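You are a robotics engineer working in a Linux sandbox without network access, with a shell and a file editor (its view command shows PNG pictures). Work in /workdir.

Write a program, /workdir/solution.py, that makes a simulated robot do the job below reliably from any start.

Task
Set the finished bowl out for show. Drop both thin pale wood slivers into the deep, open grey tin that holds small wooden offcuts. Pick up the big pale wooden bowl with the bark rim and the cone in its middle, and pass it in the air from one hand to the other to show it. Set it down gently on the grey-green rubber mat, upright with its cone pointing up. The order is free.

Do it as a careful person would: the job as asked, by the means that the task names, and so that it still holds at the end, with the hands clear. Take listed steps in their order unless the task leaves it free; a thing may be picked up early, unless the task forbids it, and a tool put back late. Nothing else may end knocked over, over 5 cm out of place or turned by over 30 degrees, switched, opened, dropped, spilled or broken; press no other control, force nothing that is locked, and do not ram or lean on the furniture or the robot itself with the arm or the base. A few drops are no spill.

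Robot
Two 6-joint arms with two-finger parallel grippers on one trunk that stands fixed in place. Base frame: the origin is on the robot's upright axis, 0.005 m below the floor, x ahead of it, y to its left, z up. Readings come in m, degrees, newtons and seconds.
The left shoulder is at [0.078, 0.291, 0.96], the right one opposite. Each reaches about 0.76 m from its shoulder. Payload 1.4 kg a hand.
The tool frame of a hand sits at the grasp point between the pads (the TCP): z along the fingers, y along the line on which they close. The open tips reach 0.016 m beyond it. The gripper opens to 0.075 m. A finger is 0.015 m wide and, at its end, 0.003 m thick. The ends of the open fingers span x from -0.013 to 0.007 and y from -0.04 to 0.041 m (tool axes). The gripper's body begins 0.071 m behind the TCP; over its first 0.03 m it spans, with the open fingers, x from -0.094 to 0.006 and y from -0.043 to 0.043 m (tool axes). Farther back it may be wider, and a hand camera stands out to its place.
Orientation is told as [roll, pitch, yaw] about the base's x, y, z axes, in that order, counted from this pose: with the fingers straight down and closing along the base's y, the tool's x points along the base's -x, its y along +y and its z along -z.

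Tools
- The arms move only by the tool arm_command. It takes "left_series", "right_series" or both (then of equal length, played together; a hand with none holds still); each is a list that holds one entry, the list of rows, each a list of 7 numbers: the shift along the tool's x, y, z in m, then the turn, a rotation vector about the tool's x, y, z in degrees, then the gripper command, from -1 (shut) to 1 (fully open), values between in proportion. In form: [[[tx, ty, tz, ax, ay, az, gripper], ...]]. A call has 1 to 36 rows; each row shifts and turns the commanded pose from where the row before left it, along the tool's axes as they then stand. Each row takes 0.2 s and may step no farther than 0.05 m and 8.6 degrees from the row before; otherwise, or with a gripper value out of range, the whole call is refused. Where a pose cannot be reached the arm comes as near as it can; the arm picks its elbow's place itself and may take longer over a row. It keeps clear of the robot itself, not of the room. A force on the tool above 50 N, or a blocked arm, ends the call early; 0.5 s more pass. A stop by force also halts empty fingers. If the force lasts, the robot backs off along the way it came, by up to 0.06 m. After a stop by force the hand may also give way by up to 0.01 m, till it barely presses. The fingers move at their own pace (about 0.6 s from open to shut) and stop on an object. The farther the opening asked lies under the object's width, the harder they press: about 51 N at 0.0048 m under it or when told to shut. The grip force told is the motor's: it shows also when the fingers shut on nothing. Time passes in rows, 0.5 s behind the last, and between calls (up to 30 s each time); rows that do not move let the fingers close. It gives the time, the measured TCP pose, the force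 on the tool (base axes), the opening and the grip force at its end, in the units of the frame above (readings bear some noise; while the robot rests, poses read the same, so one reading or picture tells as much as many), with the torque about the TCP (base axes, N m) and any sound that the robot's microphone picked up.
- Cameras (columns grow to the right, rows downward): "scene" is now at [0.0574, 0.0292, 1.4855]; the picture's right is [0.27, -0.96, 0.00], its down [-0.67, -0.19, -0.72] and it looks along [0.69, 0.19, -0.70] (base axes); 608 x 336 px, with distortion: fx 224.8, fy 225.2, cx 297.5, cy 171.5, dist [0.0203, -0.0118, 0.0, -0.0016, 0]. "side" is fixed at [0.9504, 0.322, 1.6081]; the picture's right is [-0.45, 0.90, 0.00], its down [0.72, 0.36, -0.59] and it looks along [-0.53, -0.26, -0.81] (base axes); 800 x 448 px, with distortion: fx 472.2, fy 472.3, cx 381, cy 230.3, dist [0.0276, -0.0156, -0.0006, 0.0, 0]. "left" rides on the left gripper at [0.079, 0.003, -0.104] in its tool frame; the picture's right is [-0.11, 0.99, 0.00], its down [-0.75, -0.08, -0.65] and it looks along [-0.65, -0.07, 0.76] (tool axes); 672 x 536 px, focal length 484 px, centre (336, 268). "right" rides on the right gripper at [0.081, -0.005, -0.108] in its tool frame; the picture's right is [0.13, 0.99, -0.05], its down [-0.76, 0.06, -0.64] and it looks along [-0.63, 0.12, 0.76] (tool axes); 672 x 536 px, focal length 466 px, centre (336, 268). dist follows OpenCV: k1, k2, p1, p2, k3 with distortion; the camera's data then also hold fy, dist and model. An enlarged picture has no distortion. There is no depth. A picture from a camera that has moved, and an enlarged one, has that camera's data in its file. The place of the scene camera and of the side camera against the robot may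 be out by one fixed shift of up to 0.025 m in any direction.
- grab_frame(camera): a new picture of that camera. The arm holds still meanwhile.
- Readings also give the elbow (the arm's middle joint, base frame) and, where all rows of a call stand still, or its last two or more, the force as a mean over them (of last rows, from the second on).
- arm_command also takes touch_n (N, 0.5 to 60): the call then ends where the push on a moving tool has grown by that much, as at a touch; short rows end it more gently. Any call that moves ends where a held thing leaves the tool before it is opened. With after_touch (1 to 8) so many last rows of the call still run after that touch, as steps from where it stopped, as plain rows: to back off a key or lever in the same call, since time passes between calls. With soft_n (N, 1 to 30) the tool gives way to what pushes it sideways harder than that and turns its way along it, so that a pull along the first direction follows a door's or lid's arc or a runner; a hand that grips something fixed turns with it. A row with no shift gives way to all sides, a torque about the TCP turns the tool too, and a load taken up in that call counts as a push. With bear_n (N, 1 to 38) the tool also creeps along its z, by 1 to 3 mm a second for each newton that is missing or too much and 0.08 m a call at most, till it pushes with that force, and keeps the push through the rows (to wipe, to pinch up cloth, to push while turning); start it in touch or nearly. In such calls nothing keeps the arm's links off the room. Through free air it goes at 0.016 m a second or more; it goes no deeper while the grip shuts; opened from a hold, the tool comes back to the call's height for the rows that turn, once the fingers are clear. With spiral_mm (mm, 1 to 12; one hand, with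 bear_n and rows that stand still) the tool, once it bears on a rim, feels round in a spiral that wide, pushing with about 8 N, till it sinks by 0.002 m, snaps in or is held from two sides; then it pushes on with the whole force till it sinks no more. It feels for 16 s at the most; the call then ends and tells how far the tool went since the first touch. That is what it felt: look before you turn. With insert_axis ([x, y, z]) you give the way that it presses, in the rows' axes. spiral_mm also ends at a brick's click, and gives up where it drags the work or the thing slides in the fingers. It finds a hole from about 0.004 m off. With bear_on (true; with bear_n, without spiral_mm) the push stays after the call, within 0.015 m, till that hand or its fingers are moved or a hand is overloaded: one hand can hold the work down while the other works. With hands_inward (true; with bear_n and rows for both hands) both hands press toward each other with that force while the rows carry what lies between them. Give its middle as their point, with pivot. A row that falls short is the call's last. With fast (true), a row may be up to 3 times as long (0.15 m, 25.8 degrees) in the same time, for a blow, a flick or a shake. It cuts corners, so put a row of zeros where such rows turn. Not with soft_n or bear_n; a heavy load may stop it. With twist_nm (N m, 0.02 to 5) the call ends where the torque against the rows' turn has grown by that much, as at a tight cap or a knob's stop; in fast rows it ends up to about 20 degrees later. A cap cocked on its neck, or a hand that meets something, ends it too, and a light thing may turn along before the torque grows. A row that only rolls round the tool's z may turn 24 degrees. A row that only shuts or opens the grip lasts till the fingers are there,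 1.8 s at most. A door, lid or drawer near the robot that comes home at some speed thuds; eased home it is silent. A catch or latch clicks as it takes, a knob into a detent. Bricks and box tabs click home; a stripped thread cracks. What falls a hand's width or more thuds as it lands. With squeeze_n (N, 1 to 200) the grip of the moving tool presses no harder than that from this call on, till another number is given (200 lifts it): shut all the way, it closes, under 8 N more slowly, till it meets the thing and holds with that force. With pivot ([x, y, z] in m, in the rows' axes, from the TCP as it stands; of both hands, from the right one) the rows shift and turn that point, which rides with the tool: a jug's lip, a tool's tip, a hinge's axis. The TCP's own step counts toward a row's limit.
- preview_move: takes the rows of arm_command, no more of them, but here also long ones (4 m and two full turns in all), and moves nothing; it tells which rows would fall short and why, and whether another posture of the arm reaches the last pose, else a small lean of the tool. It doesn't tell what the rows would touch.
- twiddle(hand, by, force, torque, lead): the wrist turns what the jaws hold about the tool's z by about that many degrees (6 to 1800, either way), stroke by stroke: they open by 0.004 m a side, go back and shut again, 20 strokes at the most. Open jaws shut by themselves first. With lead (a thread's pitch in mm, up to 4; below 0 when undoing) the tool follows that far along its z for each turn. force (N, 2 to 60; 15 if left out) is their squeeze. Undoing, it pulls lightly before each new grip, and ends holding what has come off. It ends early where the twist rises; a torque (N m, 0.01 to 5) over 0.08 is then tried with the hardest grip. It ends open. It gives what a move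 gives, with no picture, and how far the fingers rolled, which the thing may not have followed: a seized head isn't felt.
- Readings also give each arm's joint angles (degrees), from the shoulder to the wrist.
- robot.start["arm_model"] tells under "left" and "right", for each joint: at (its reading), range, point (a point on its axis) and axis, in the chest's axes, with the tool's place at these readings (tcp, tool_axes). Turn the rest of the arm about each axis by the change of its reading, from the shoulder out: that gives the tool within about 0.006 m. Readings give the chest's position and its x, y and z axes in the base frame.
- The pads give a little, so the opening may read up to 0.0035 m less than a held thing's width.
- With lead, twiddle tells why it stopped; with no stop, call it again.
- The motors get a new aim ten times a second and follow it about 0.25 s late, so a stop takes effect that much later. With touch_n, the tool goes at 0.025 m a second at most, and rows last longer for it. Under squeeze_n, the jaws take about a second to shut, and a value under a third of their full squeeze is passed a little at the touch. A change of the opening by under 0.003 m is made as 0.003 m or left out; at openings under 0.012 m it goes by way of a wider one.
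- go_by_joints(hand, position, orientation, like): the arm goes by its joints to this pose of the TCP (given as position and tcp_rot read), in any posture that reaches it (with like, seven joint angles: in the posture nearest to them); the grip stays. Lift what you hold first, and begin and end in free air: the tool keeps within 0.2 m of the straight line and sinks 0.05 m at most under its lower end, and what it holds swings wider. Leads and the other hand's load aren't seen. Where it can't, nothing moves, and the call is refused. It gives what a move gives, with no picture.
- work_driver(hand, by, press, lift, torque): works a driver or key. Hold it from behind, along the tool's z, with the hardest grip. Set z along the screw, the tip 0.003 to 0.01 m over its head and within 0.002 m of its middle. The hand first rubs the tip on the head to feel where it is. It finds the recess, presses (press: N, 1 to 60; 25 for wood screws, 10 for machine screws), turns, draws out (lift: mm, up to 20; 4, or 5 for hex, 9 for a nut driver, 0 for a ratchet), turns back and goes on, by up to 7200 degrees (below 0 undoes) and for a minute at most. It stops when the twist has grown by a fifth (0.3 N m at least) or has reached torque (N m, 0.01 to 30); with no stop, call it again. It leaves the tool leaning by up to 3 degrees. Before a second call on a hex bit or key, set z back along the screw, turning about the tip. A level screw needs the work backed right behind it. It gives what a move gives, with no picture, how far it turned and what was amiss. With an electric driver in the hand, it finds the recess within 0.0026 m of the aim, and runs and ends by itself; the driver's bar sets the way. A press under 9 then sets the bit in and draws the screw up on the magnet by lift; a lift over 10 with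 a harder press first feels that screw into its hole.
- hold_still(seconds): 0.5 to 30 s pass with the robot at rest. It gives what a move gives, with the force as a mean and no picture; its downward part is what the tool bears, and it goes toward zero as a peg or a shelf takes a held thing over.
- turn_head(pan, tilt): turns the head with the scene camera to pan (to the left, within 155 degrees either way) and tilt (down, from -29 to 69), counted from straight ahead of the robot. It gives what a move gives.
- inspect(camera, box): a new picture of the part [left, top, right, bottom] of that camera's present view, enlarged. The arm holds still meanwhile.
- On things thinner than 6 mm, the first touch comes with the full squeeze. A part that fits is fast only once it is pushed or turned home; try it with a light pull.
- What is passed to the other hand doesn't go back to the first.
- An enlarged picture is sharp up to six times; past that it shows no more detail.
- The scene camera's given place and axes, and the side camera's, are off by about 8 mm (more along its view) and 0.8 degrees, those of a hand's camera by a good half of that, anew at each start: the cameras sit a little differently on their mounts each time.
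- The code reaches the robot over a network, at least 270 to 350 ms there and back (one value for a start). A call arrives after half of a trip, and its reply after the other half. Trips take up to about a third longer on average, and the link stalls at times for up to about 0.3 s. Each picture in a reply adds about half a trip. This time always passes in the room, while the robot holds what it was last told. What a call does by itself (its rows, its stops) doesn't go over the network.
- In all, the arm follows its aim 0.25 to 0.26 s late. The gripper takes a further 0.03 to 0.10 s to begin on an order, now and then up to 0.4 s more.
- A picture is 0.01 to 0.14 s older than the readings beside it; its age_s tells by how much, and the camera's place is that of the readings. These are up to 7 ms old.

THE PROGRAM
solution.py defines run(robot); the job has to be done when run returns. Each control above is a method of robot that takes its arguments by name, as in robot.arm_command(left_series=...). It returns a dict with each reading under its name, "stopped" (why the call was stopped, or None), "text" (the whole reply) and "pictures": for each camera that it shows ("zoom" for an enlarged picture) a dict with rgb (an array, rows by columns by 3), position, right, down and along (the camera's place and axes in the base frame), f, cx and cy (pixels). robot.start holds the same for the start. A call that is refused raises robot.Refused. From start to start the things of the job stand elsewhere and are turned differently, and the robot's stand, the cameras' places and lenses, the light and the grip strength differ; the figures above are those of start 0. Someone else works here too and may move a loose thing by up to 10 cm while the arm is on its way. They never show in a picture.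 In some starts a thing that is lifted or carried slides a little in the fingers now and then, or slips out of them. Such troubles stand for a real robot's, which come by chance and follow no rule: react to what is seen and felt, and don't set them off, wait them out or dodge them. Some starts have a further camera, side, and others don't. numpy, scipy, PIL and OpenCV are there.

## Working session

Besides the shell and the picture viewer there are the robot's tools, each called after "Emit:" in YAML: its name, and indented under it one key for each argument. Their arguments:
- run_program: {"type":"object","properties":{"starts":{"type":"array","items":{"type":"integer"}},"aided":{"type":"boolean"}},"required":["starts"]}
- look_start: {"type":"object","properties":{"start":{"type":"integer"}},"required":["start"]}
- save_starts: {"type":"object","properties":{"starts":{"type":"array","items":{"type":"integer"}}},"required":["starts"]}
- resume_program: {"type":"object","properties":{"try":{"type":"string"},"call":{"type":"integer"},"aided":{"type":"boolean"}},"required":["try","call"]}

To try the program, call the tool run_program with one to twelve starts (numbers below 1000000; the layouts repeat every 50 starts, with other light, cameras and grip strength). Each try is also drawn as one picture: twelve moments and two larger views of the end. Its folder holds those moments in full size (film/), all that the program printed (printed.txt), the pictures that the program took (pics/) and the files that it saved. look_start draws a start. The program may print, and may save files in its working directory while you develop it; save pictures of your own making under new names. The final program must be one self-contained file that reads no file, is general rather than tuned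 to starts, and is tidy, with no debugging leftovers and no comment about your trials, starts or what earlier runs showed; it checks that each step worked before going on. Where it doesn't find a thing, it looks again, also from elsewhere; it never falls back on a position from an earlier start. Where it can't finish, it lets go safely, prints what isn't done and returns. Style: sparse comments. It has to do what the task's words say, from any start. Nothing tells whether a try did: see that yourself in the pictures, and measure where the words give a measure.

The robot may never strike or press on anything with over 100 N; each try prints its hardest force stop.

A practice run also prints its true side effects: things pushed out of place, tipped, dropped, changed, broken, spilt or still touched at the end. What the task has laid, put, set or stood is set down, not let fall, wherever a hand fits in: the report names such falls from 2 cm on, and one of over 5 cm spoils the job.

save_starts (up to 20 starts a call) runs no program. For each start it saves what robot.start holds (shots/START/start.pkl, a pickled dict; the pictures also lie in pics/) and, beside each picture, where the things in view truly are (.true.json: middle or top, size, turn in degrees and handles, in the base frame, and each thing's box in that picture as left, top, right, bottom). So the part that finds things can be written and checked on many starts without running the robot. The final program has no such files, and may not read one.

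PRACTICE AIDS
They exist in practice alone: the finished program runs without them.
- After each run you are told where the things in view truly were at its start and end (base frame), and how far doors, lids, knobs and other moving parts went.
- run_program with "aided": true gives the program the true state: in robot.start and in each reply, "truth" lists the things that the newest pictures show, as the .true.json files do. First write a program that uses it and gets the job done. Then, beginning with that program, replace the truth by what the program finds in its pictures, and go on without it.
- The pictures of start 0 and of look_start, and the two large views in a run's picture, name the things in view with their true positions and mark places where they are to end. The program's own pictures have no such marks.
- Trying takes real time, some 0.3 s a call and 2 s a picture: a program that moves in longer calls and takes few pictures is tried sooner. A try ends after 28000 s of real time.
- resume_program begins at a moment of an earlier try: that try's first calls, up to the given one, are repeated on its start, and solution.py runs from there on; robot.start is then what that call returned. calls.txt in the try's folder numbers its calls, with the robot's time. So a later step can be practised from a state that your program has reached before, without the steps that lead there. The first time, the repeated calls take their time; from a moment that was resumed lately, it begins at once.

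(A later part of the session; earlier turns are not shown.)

```bash
cd /workdir/dev; wc -l parts/*; cat parts/10_head.py parts/20_view.py parts/30_arm.py
```

```text
  151 parts/10_head.py
  230 parts/20_view.py
  157 parts/30_arm.py
  109 parts/35_body.py
  402 parts/40_bench.py
  109 parts/50_scout.py
  147 parts/60_planner.py
  349 parts/70_job.py
 1654 total
"""Drop the two slivers into the scrap tin, pass the bowl between the hands and stand it on the mat.

The things' places and the errors of cameras and arms are estimated together, by fitting outlines
to the pictures. Lengths are in metres and angles in degrees; a pose is a pair (place, axes).
"""
import itertools

import cv2
import numpy as np
from scipy import ndimage
from scipy.spatial import cKDTree
from scipy.spatial.transform import Rotation

UP = np.array([0.0, 0.0, 1.0])
FLAT = np.array([1.0, 1.0, 0.0])
DOWN = np.diag([-1.0, 1.0, -1.0])
SAME = np.zeros(3), np.eye(3)

WIDEST = 0.075
PARKED = np.array([-65.0, -20.0, 100.0, 78.0, 90.0, 0.0])
PLATE_FRONT, PLATE_TOP = 0.17, 0.88
CLEAR_HEIGHT, FARTHEST = 1.0, 0.72
TIP = np.array([0.003, 0.0, 0.016])
STIFFNESS = np.array([80.0, 80.0, 80.0, 10.0, 10.0, 10.0])  # N m per radian
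# A fingertip as its hand's camera sees it, in tool axes with y counted from the pad.
FINGER_OUTLINE = np.array([[6, 10.8, -20], [6, 6.9, -8], [6, 5, 4], [5.2, 3.3, 16], [5.2, 0.2, 16],
                           [-6.9, 0, 12], [-11.8, 0, 6], [-19.5, 0, -3]]) / 1000
# A finger's cross sections: their z, the x of their far edge and their thickness.
FINGER_SECTIONS = np.array([[16, -6, 3.5], [-12, -27, 8], [-30, -41, 16], [-68, -70, 32]]) / 1000

USUAL_HEIGHT = 0.8
MAT_THICKNESS = 0.005
SLIVER_THICKNESS = 0.004
# The bowl's rough proportions, in mean radii of its rim, and the rise of its wall.
CONE_HEIGHT, MOUTH_RADIUS, RIM_HEIGHT, WALL_RISE = 0.85, 0.18, 0.565, 0.52
LYING_TILT, FOOT_RADIUS = 32, 0.037
BOWL_WEIGHT = 5.0  # N, a first guess

PINCH_OPENING, NARROW_OPENING, RIM_OPENING = 0.034, 0.024, 0.05
GRIP_DEPTH, STAND_OFF = 0.023, 0.07
CARRY_HEIGHT, SHOW_HEIGHT = 0.05, 0.07


class Setback(Exception):
    """A step did not work out."""


def first(entry):
    return entry[0]


def unit(v):
    v = np.asarray(v, float)
    return v / np.maximum(np.linalg.norm(v, axis=-1, keepdims=True), 1e-12)


def rotation(vector):
    return cv2.Rodrigues(np.radians(np.asarray(vector, float)))[0]


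def rotation_vector(R):
    return Rotation.from_matrix(R).as_rotvec(degrees=True)


def toward(angle):
    angle = np.radians(angle)
    return np.stack([np.cos(angle), np.sin(angle), np.zeros_like(angle)], -1)


def heading(v):
    return np.degrees(np.arctan2(v[1], v[0]))


def wrap(angle):
    return (angle + 180) % 360 - 180


def compose(a, b):
    return a[0] + a[1] @ b[0], a[1] @ b[1]


def inverse(a):
    return -a[1].T @ a[0], a[1].T


def small_pose(six):
    return six[:3], rotation(six[3:])


def shifted(pose, by):
    return pose[0] + by, pose[1]


def backed_off(pose, by):
    return shifted(pose, -by * pose[1][:, 2])


def tucked(swing):
    """Joint angles of an arm that is drawn in, with its first joint at this angle."""
    return np.append(swing, PARKED[1:])


def tips_at(point, axes):
    return point - axes @ TIP, axes


def span(a, b):
    """How far apart two poses are, with a degree counted as six millimetres."""
    return max(np.linalg.norm(b[0] - a[0]), 0.006 * np.linalg.norm(rotation_vector(a[1].T @ b[1])))


def subdivide(corners, step):
    pieces = [np.linspace(a, b, 2 + int(np.abs(b - a).max() / step))[1:] for a, b in zip(corners, corners[1:])]
    return np.vstack([corners[0], *pieces])


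def shortfall(value, wanted):
    return max(0.0, 1 - value / wanted) ** 2


def leaning(yaw, lean, tilt=0.0):
    """Tool axes with the fingers down, leaning toward the heading yaw and tilted across it."""
    return rotation(UP * yaw) @ rotation([tilt, 0, 0]) @ rotation([0, -lean, 0]) @ DOWN


def level_grid(low, high, step, z):
    x, y = np.meshgrid(np.arange(low[0], high[0], step), np.arange(low[1], high[1], step))
    return np.stack([x, y, np.full_like(x, z)], -1)


def sample(image, uv):
    """The picture's values at these pixels, zero outside it."""
    uv = np.clip(uv, -9999, 9999).astype(np.float32)
    values = cv2.remap(image, uv.reshape(-1, uv.shape[-2], 2), None, cv2.INTER_LINEAR)
    return values.reshape(uv.shape[:-1] + image.shape[2:])


def disc(diameter):
    return cv2.getStructuringElement(cv2.MORPH_ELLIPSE, (diameter, diameter))


def best_run(gains):
    """The stretch with the greatest sum."""
    total = np.cumsum(np.append(0, gains))
    end = (total - np.minimum.accumulate(total)).argmax()
    return slice(total[:end + 1].argmin(), end)


def peaks(score, apart, count):
    found = np.argwhere(score == ndimage.maximum_filter(score, apart))
    return sorted(map(tuple, found), key=lambda at: -score[at])[:count]
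class View:
    """A picture and its camera. A hand's camera comes with the hand that carries it."""

    def __init__(self, picture, belief, camera, hand=None):
        self.belief, self.camera, self.hand = belief, camera, hand
        self.rgb = cv2.GaussianBlur(np.asarray(picture["rgb"], np.float32), (0, 0), 0.7)
        self.light = np.log(self.rgb[..., :2].mean(2) + 20)
        self.f = np.array([picture["f"], picture.get("fy", picture["f"])], float)
        self.c = np.array([picture["cx"], picture["cy"]], float) - 0.5
        self.dist = np.array(picture.get("dist", np.zeros(5)), float)
        axes = np.array([picture["right"], picture["down"], picture["along"]], float).T
        self.given = np.array(picture["position"], float), Rotation.from_matrix(axes).as_matrix()
        self.unknowns = [camera]
        if hand:
            self.q, self.opening = hand.q.copy(), hand.width
            self.given = compose(inverse(hand.arm.pose(hand.q)), self.given)
            self.unknowns += [camera + part for part in (" joints", " tool", " play")]
        self.free = np.zeros(self.light.shape, np.float32)
        self.free[2:-2, 2:-2] = 1
        self.place()

    def place(self):
        pose = compose(self.given, small_pose(self.belief[self.camera]))
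        if self.hand:
            self.tool = self.hand.pose(self.q)
            pose = compose(self.tool, pose)
        self.p, self.R = pose

    def project(self, points):
        d = (np.asarray(points, float) - self.p) @ self.R
        n = d[..., :2] / np.maximum(d[..., 2:], 1e-3)
        if self.dist.any():
            k1, k2, p1, p2, k3 = self.dist
            x, y = np.clip(n[..., 0], -2, 2), np.clip(n[..., 1], -2, 2)
            r = np.minimum(x * x + y * y, 3.0)
            shear = np.stack([2 * p1 * x * y + p2 * (r + 2 * x * x), p1 * (r + 2 * y * y) + 2 * p2 * x * y], -1)
            n = n * (1 + k1 * r + k2 * r * r + k3 * r ** 3)[..., None] + shear
        return n * self.f + self.c

    def behind(self, points, z):
        """Where the rays through these points meet the height z."""
        rays = points - self.p
        return self.p + rays * ((z - self.p[2]) / np.minimum(rays[..., 2], -1e-3))[..., None]

    def on_level(self, uv, z):
        """The same for the rays through these pixels of an undistorted picture."""
        n = (np.asarray(uv, float) - self.c) / self.f
        return self.behind(self.p + np.concatenate([n, np.ones_like(n[..., :1])], -1) @ self.R.T, z)

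    def pixels_per_metre(self, point):
        return self.f[0] / max((point - self.p) @ self.R[:, 2], 0.03)

    def colours(self, points):
        return sample(self.rgb, self.project(points))

    def sees(self, points):
        return sample(self.free, self.project(points)) > 0.99

    def silhouette(self, points, grow=0):
        mask = np.zeros(self.free.shape, np.uint8)
        points = points[(points - self.p) @ self.R[:, 2] > 0.02]
        if len(points) > 2:
            hull = cv2.convexHull(np.clip(self.project(points), -9999, 9999).round().astype(np.int32))
            cv2.fillConvexPoly(mask, hull, 1)
            cv2.polylines(mask, [hull], True, 1, 1 + 2 * grow)
        return mask > 0

    def hide(self, points, grow=2):
        self.free[self.silhouette(points, grow)] = 0

    def finger_outline(self):
        points, tangents = [], []
        for side in (1, -1):
            corners = (FINGER_OUTLINE + [0, self.opening / 2, 0]) * [1, side, 1]
            for a, b in zip(corners, corners[1:]):
                points += list(np.linspace(a, b, 7)[1:-1])
                tangents += [side * unit(b - a)] * 5
        return self.tool[0] + points @ self.tool[1].T, tangents @ self.tool[1].T

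    def hide_gripper(self):
        p, R = self.tool
        for side in (1, -1):
            for (z0, x0, y0), (z1, x1, y1) in zip(FINGER_SECTIONS, FINGER_SECTIONS[1:]):
                corners = [(x, side * (self.opening / 2 + y), z) for z, far, thick in ((z0, x0, y0), (z1, x1, y1))
                           for x in (0.006, far) for y in (0, thick)]
                self.hide(p + corners @ R.T, 4)
        self.hide(p + list(itertools.product((0.01, -0.094), (-0.11, 0.11), (-0.066, -0.13))) @ R.T, 4)

    def trace(self, points, tangents):
        """Pixels of an outline and its normals, which point to its right: the brighter side."""
        uv = self.project(points)
        along = unit(self.project(points + 1e-4 * tangents) - uv)
        return uv, along[..., ::-1] * [-1, 1]

    def contrast(self, uv, normal, reach):
        bright, dark = uv + reach * normal, uv - reach * normal
        seen = np.minimum(sample(self.free, bright), sample(self.free, dark)) > 0.99
        return (sample(self.light, bright) - sample(self.light, dark)) * seen

    def edges(self, uv, normal, width):
        """How far along each normal the best edge lies, and whether there is one."""
        steps = np.linspace(-width, width, 2 * int(min(4 * width, 30)) + 1)
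        rise = self.contrast(uv[:, None] + steps[:, None] * normal[:, None], normal[:, None], 1.2)
        best = (rise * (1 - 0.4 * (steps / width) ** 2)).argmax(1)
        return steps[best], (rise[np.arange(len(uv)), best] > 0.055) & (np.abs(steps[best]) < width)


class Belief:
    """One Gaussian estimate over named groups of unknowns."""

    def __init__(self):
        self.mean, self.cov, self.slots = np.zeros(0), np.zeros((0, 0)), {}
        self.random = np.random.default_rng(0)

    def __getitem__(self, name):
        return self.mean[self.slots[name]]

    def __setitem__(self, name, value):
        self.mean[self.slots[name]] = value

    def __contains__(self, name):
        return name in self.slots

    def spread(self, name):
        return np.sqrt(self.cov.diagonal()[self.slots[name]])

    def assume(self, name, value, spread):
        if name not in self.slots:
            self.slots[name] = len(self.mean) + np.arange(len(spread))
            self.mean, self.cov = np.pad(self.mean, (0, len(spread))), np.pad(self.cov, (0, len(spread)))
        slots = self.slots[name]
        self.mean[slots], self.cov[slots], self.cov[:, slots] = value, 0, 0
        self.loosen(name, spread)

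    def loosen(self, name, spread):
        self.cov[self.slots[name], self.slots[name]] += np.square(spread)

    def loosen_along(self, name, direction):
        self.cov[np.ix_(self.slots[name], self.slots[name])] += np.outer(direction, direction)

    def first_fitting(self, candidates, fits):
        """Try the candidates in turn, and keep only what the first that fits has changed."""
        for candidate in candidates:
            saved = self.mean.copy(), self.cov.copy(), dict(self.slots)
            if fits(candidate):
                return True
            self.mean, self.cov, self.slots = saved
        return False

    def fit(self, view, names, outline, rough=0.0006, need=0.55):
        """Update from the edges along outline(), which gives points and tangents good to `rough`.

        Returns the share of the visible outline that was found, or 0 and changes nothing.
        """
        slots = np.concatenate([self.slots[name] for name in view.unknowns + names])
        root = np.linalg.cholesky(self.cov[np.ix_(slots, slots)] + 1e-12 * np.eye(len(slots)))
        prior, gain = self.mean, np.linalg.solve(root, self.cov[slots]).T

        def trace(u):
            self.mean = prior + gain @ u
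            view.place()
            return view.trace(*outline())

        view.place()
        points = outline()[0]
        seen = view.sees(points)
        if seen.sum() < 12:
            return 0.0
        noise = np.hypot(0.5, rough * view.pixels_per_metre(np.median(points[seen], 0)))
        u, information, share = EdgeSearch(view, trace, noise).solve(len(slots))
        if share < need or u @ u > 45:
            trace(0 * u)
            return 0.0
        trace(u)
        self.cov = self.cov + gain @ (np.linalg.inv(information) - np.eye(len(u))) @ gain.T
        return share


class EdgeSearch:
    """Finds the unknowns u, standard normal beforehand, that lay trace(u) on a picture's edges."""

    def __init__(self, view, trace, noise):
        self.view, self.trace, self.noise = view, trace, noise

    def linearise(self, u):
        self.origin = u
        self.uv, self.normal = self.trace(u)
        self.slope = np.stack([(self.trace(u + 0.01 * e)[0] - self.uv) / 0.01 for e in np.eye(len(u))], -1)
        inside = (np.abs(self.uv / self.view.free.shape[::-1] - 0.5) < 0.6).all(1)
        self.slope[~inside] = 0
        _, sizes, modes = np.linalg.svd(self.slope.reshape(-1, len(u)), full_matrices=False)
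        return sizes / np.sqrt(max(inside.sum(), 1)), modes

    def pixels(self, u):
        return self.uv + np.tensordot(u - self.origin, self.slope, (-1, -1))

    def score(self, u, reach):
        rise = np.clip(self.view.contrast(self.pixels(u), self.normal, reach), -0.3, 0.3)
        return rise.mean(-1) * np.exp(-0.008 * (u * u).sum(-1))

    def refine(self, u, widths):
        across = np.einsum("ni,nik->nk", self.normal, self.slope)
        for width in widths:
            uv = self.pixels(u)
            offset, found = self.view.edges(uv, self.normal, width)
            wanted, scale = offset + across @ u, max(self.noise, width / 4)
            for _ in range(3):
                # Neighbouring edge points err together, so they count as twenty at the most.
                weight = found / (scale ** 2 + (wanted - across @ u) ** 2 / 2) * 20 / max(found.sum(), 40)
                information = np.eye(len(u)) + (across.T * weight) @ across
                u = np.linalg.solve(information, (across.T * weight) @ wanted)
        matched = found & (np.abs(wanted - across @ u) < 2 * self.noise)
        return u, information, matched.sum() / max((sample(self.view.free, uv) > 0.99).sum(), 20)

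    def solve(self, count):
        sizes, modes = self.linearise(np.zeros(count))
        fine, trials = 3 * self.noise, []
        for start in np.outer([0, -1, 1, -2, 2] if sizes[0] > 25 else [0], modes[0]):
            sizes, modes = self.linearise(start)
            spread = np.minimum(1.3, 25 / np.maximum(sizes[:8], 1e-6))
            guesses = start + self.view.belief.random.normal(size=(2500, len(spread))) * spread @ modes[:8]
            reach = np.clip(sizes[0] / 3, 2, 7)
            for guess in [start, *guesses[np.argsort(-self.score(guesses, reach))[:8]]]:
                u = self.refine(guess, [fine + 2 * reach, fine + reach, fine + 1, fine])[0]
                trials.append((self.score(u, 1.5 * self.noise + 0.5), u))
        u = max(trials, key=lambda trial: trial[0])[1]
        for width in (fine + 4, fine + 1, fine):
            self.linearise(u)
            u, information, share = self.refine(u, [width])
        return u, information, share
class Arm:
    """Kinematics of one arm."""

    def __init__(self, model, chest):
        used = [0, 1, 3, 4, 5, 6]
        at, point, axis = (np.array(model[key], float)[used] for key in ("at", "point", "axis"))
        self.low, self.high = np.array(model["range"], float)[used].T
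        self.side = -np.sign(axis[0, 2])
        self.foot = np.array(chest) + [point[0, 0], point[0, 1], point[1, 2]]
        self.offset = np.linalg.norm((point[1] - point[0])[:2])
        self.upper = np.linalg.norm(point[2] - point[1])
        forearm = point[3] - point[2]
        self.fore = np.linalg.norm(forearm)
        self.crook = np.degrees(np.arctan2(forearm @ np.cross(axis[1], UP), forearm[2])) - at[1] - at[2]
        wrist = point[4] + axis[4] * ((point[3] - point[4]) @ axis[4])
        self.link = np.linalg.norm(wrist - point[3])
        self.tool = np.array(model["tool_axes"]) @ (np.array(model["tcp"]) - wrist)

    def chain(self, q):
        """Shoulder, elbow, both wrist points and TCP, and the tool's axes."""
        plane = rotation(-self.side * q[0] * UP)
        pitch = q[1] + q[2] + q[3]
        angles = np.radians([q[1], q[1] + q[2] + self.crook, pitch])
        links = np.outer(np.sin(angles), plane[:, 0]) + np.outer(np.cos(angles), UP)
        links *= np.array([[self.upper], [self.fore], [self.link]])
        R = (plane @ rotation([0, pitch - 180, 0]) @ rotation([self.side * (q[4] - 90), 0, 0])
             @ rotation(self.side * q[5] * UP) @ DOWN)
        return np.cumsum([self.foot + self.offset * plane[:, 0], *links, R @ self.tool], axis=0), R

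    def pose(self, q):
        points, R = self.chain(q)
        return points[-1], R

    def joints(self, p, R):
        """Joint angles for a tool pose, whatever their ranges; the arm is stretched if it is too far."""
        w = p - R @ self.tool - self.foot
        M = rotation(-heading(w) * UP) @ R @ DOWN
        pitch = np.arctan2(M[0, 2], M[2, 2]) + np.pi
        swing, roll = np.degrees([-np.arcsin(np.clip(M[1, 2], -1, 1)), np.arctan2(M[1, 0], M[1, 1])])
        r = np.hypot(w[0], w[1]) - self.offset - self.link * np.sin(pitch)
        z = w[2] - self.link * np.cos(pitch)
        c = np.clip((r * r + z * z - self.upper ** 2 - self.fore ** 2) / (2 * self.upper * self.fore), -1, 1)
        bend = np.arccos(c)
        shoulder = np.degrees(np.arctan2(r, z) - np.arctan2(self.fore * np.sin(bend), self.upper + self.fore * c))
        elbow = np.degrees(bend) - self.crook
        return np.array([-self.side * heading(w), shoulder, elbow, np.degrees(pitch) - shoulder - elbow,
                         90 + self.side * swing, self.side * roll])

    def margin(self, q):
        """Degrees left to the nearest joint end, or to a stretched or folded elbow."""
        return min((q - self.low).min(), (self.high - q).min(), (q[2] + self.crook - 18) / 2, 160 - q[2])

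    def within(self, q):
        """The nearest joint angles that the arm can take."""
        low = np.maximum(self.low + 0.3, [-360, -360, 10 - self.crook, -360, -360, -360])
        return np.clip(q, low, self.high - 0.3)

    def sag(self, q, held):
        """Degrees that each joint gives for each newton of a bowl held at this pose from the tool."""
        centre = held[0] + 0.045 * held[1][:, 2]
        (shoulder, elbow, first, second, tcp), R = self.chain(q)
        across = toward(90 - self.side * q[0])
        axes = [UP, across, across, across, self.side * np.cross(unit(second - first), across), -self.side * R[:, 2]]
        pivots = np.array([self.foot, shoulder, elbow, first, second, tcp - R[:, 0] * self.tool[0]])
        return -np.degrees(np.cross(axes, tcp + R @ centre - pivots)[:, 2] / STIFFNESS)


class Hand:
    """One arm: its readings, what it was told, what it bears and where it truly is."""

    def __init__(self, name, start, belief):
        self.name, self.belief = name, belief
        self.arm = Arm(start["arm_model"][name], start["chest position"])
        belief.assume(name, 0, [0.003, 0.003, 0.006, 0.4, 0.4, 0.4])
        belief.assume(name + " joints", 0, [0.5, 0.5, 0.5, 1.2, 1.2, 1.2])
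        belief.assume(name + " tool", 0, [0.004, 0.004, 0.004, 2.0, 2.0, 3.5])
        self.forget_play()
        self.weight, self.held = 0.0, None
        self.read(start)
        self.opening = self.width
        self.resume()

    def read(self, reply):
        axes = Rotation.from_euler("xyz", reply[self.name + "_tcp_rot"], degrees=True).as_matrix() @ DOWN
        self.q = self.arm.joints(np.array(reply[self.name + "_position"]), axes)
        self.width = reply[self.name + "_grip_width"]

    def forget_play(self):
        self.belief.assume(self.name + " play", 0, [0.0012] * 3 + [0.35] * 3)

    @property
    def parked(self):
        return np.abs(self.aim - PARKED).max() < 2

    @property
    def holding(self):
        return self.opening == 0 and 0.003 < self.width < 0.035

    def resume(self):
        """Take the readings as the aim, as after a call that was cut short."""
        self.aim, self.trim = self.q.copy(), np.zeros(6)
        self.weight *= self.holding
        self.told = self.arm.pose(self.command())

    def command(self):
        """The joint angles to ask for so that the loaded arm comes to its aim."""
        sag = self.weight and self.weight * self.arm.sag(self.aim, self.held)
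        return self.arm.within(self.aim + self.trim - sag)

    def borne(self):
        """The weight on the hand, from how far its joints give."""
        sag = self.arm.sag(self.q, self.held)
        return (self.q - self.arm.joints(*self.told)) @ sag / (sag @ sag)

    def tool_error(self):
        return small_pose(self.belief[self.name + " tool"] + self.belief[self.name + " play"])

    def pose(self, q=None):
        q = self.q if q is None else q
        return compose(self.arm.pose(q + self.belief[self.name + " joints"]), self.tool_error())

    def solve(self, pose):
        return self.arm.joints(*compose(pose, inverse(self.tool_error()))) - self.belief[self.name + " joints"]

    def line(self, goal, held=SAME):
        """Joint angles that take the tool, or what it holds at this pose, straight to the goal."""
        start = compose(self.pose(self.aim), held)
        turn = rotation_vector(goal[1] @ start[1].T)
        poses = [(start[0] + t * (goal[0] - start[0]), rotation(t * turn) @ start[1])
                 for t in np.linspace(0, 1, 2 + int(span(start, goal) / 0.02))[1:]]
        return [self.solve(compose(pose, inverse(held))) for pose in poses]

    def as_far_as(self, goal):
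        """As much of the straight way to the goal as the joints allow."""
        return list(itertools.takewhile(lambda q: self.arm.margin(q) > -1, self.line(goal)))

    def balls(self, q, opening):
        """Centres and radii of balls that fill the fingers (the first four), the hand and the arm."""
        points, _ = self.arm.chain(q)
        p, R = self.pose(q)
        half = opening / 2
        pairs = [(-0.003, half + 0.002, 0.004, 0.01), (-0.016, half + 0.006, -0.03, 0.02),
                 (-0.015, half + 0.018, -0.072, 0.026), (-0.07, half + 0.018, -0.076, 0.026),
                 (-0.044, 0.055, -0.09, 0.025)]
        body = np.array([(x, side * y, z, r) for x, y, z, r in pairs for side in (1, -1)]
                        + [(-0.044, 0, -0.11, 0.042), (-0.044, 0, -0.166, 0.045), (0.088, 0, -0.112, 0.028),
                           (0.035, 0, -0.12, 0.018)])
        across = toward(90 - self.arm.side * q[0])
        motor = points[3] + 0.05 * np.cross(unit(points[3] - points[2]), across)
        links = np.vstack([motor, np.linspace(points[2], points[1], 7), np.linspace(points[1], points[0], 6)[1:4]])
        return np.vstack([p + body[:, :3] @ R.T, links]), np.append(body[:, 3], np.full(len(links), 0.045))

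    def surface(self, scale=1.0):
        """Points all round each of the arm's balls."""
        centres, radii = self.balls(self.q, self.width)
        ways = unit([way for way in itertools.product((-1, 0, 1), repeat=3) if any(way)])
        return centres[:, None] + scale * radii[:, None, None] * ways
```

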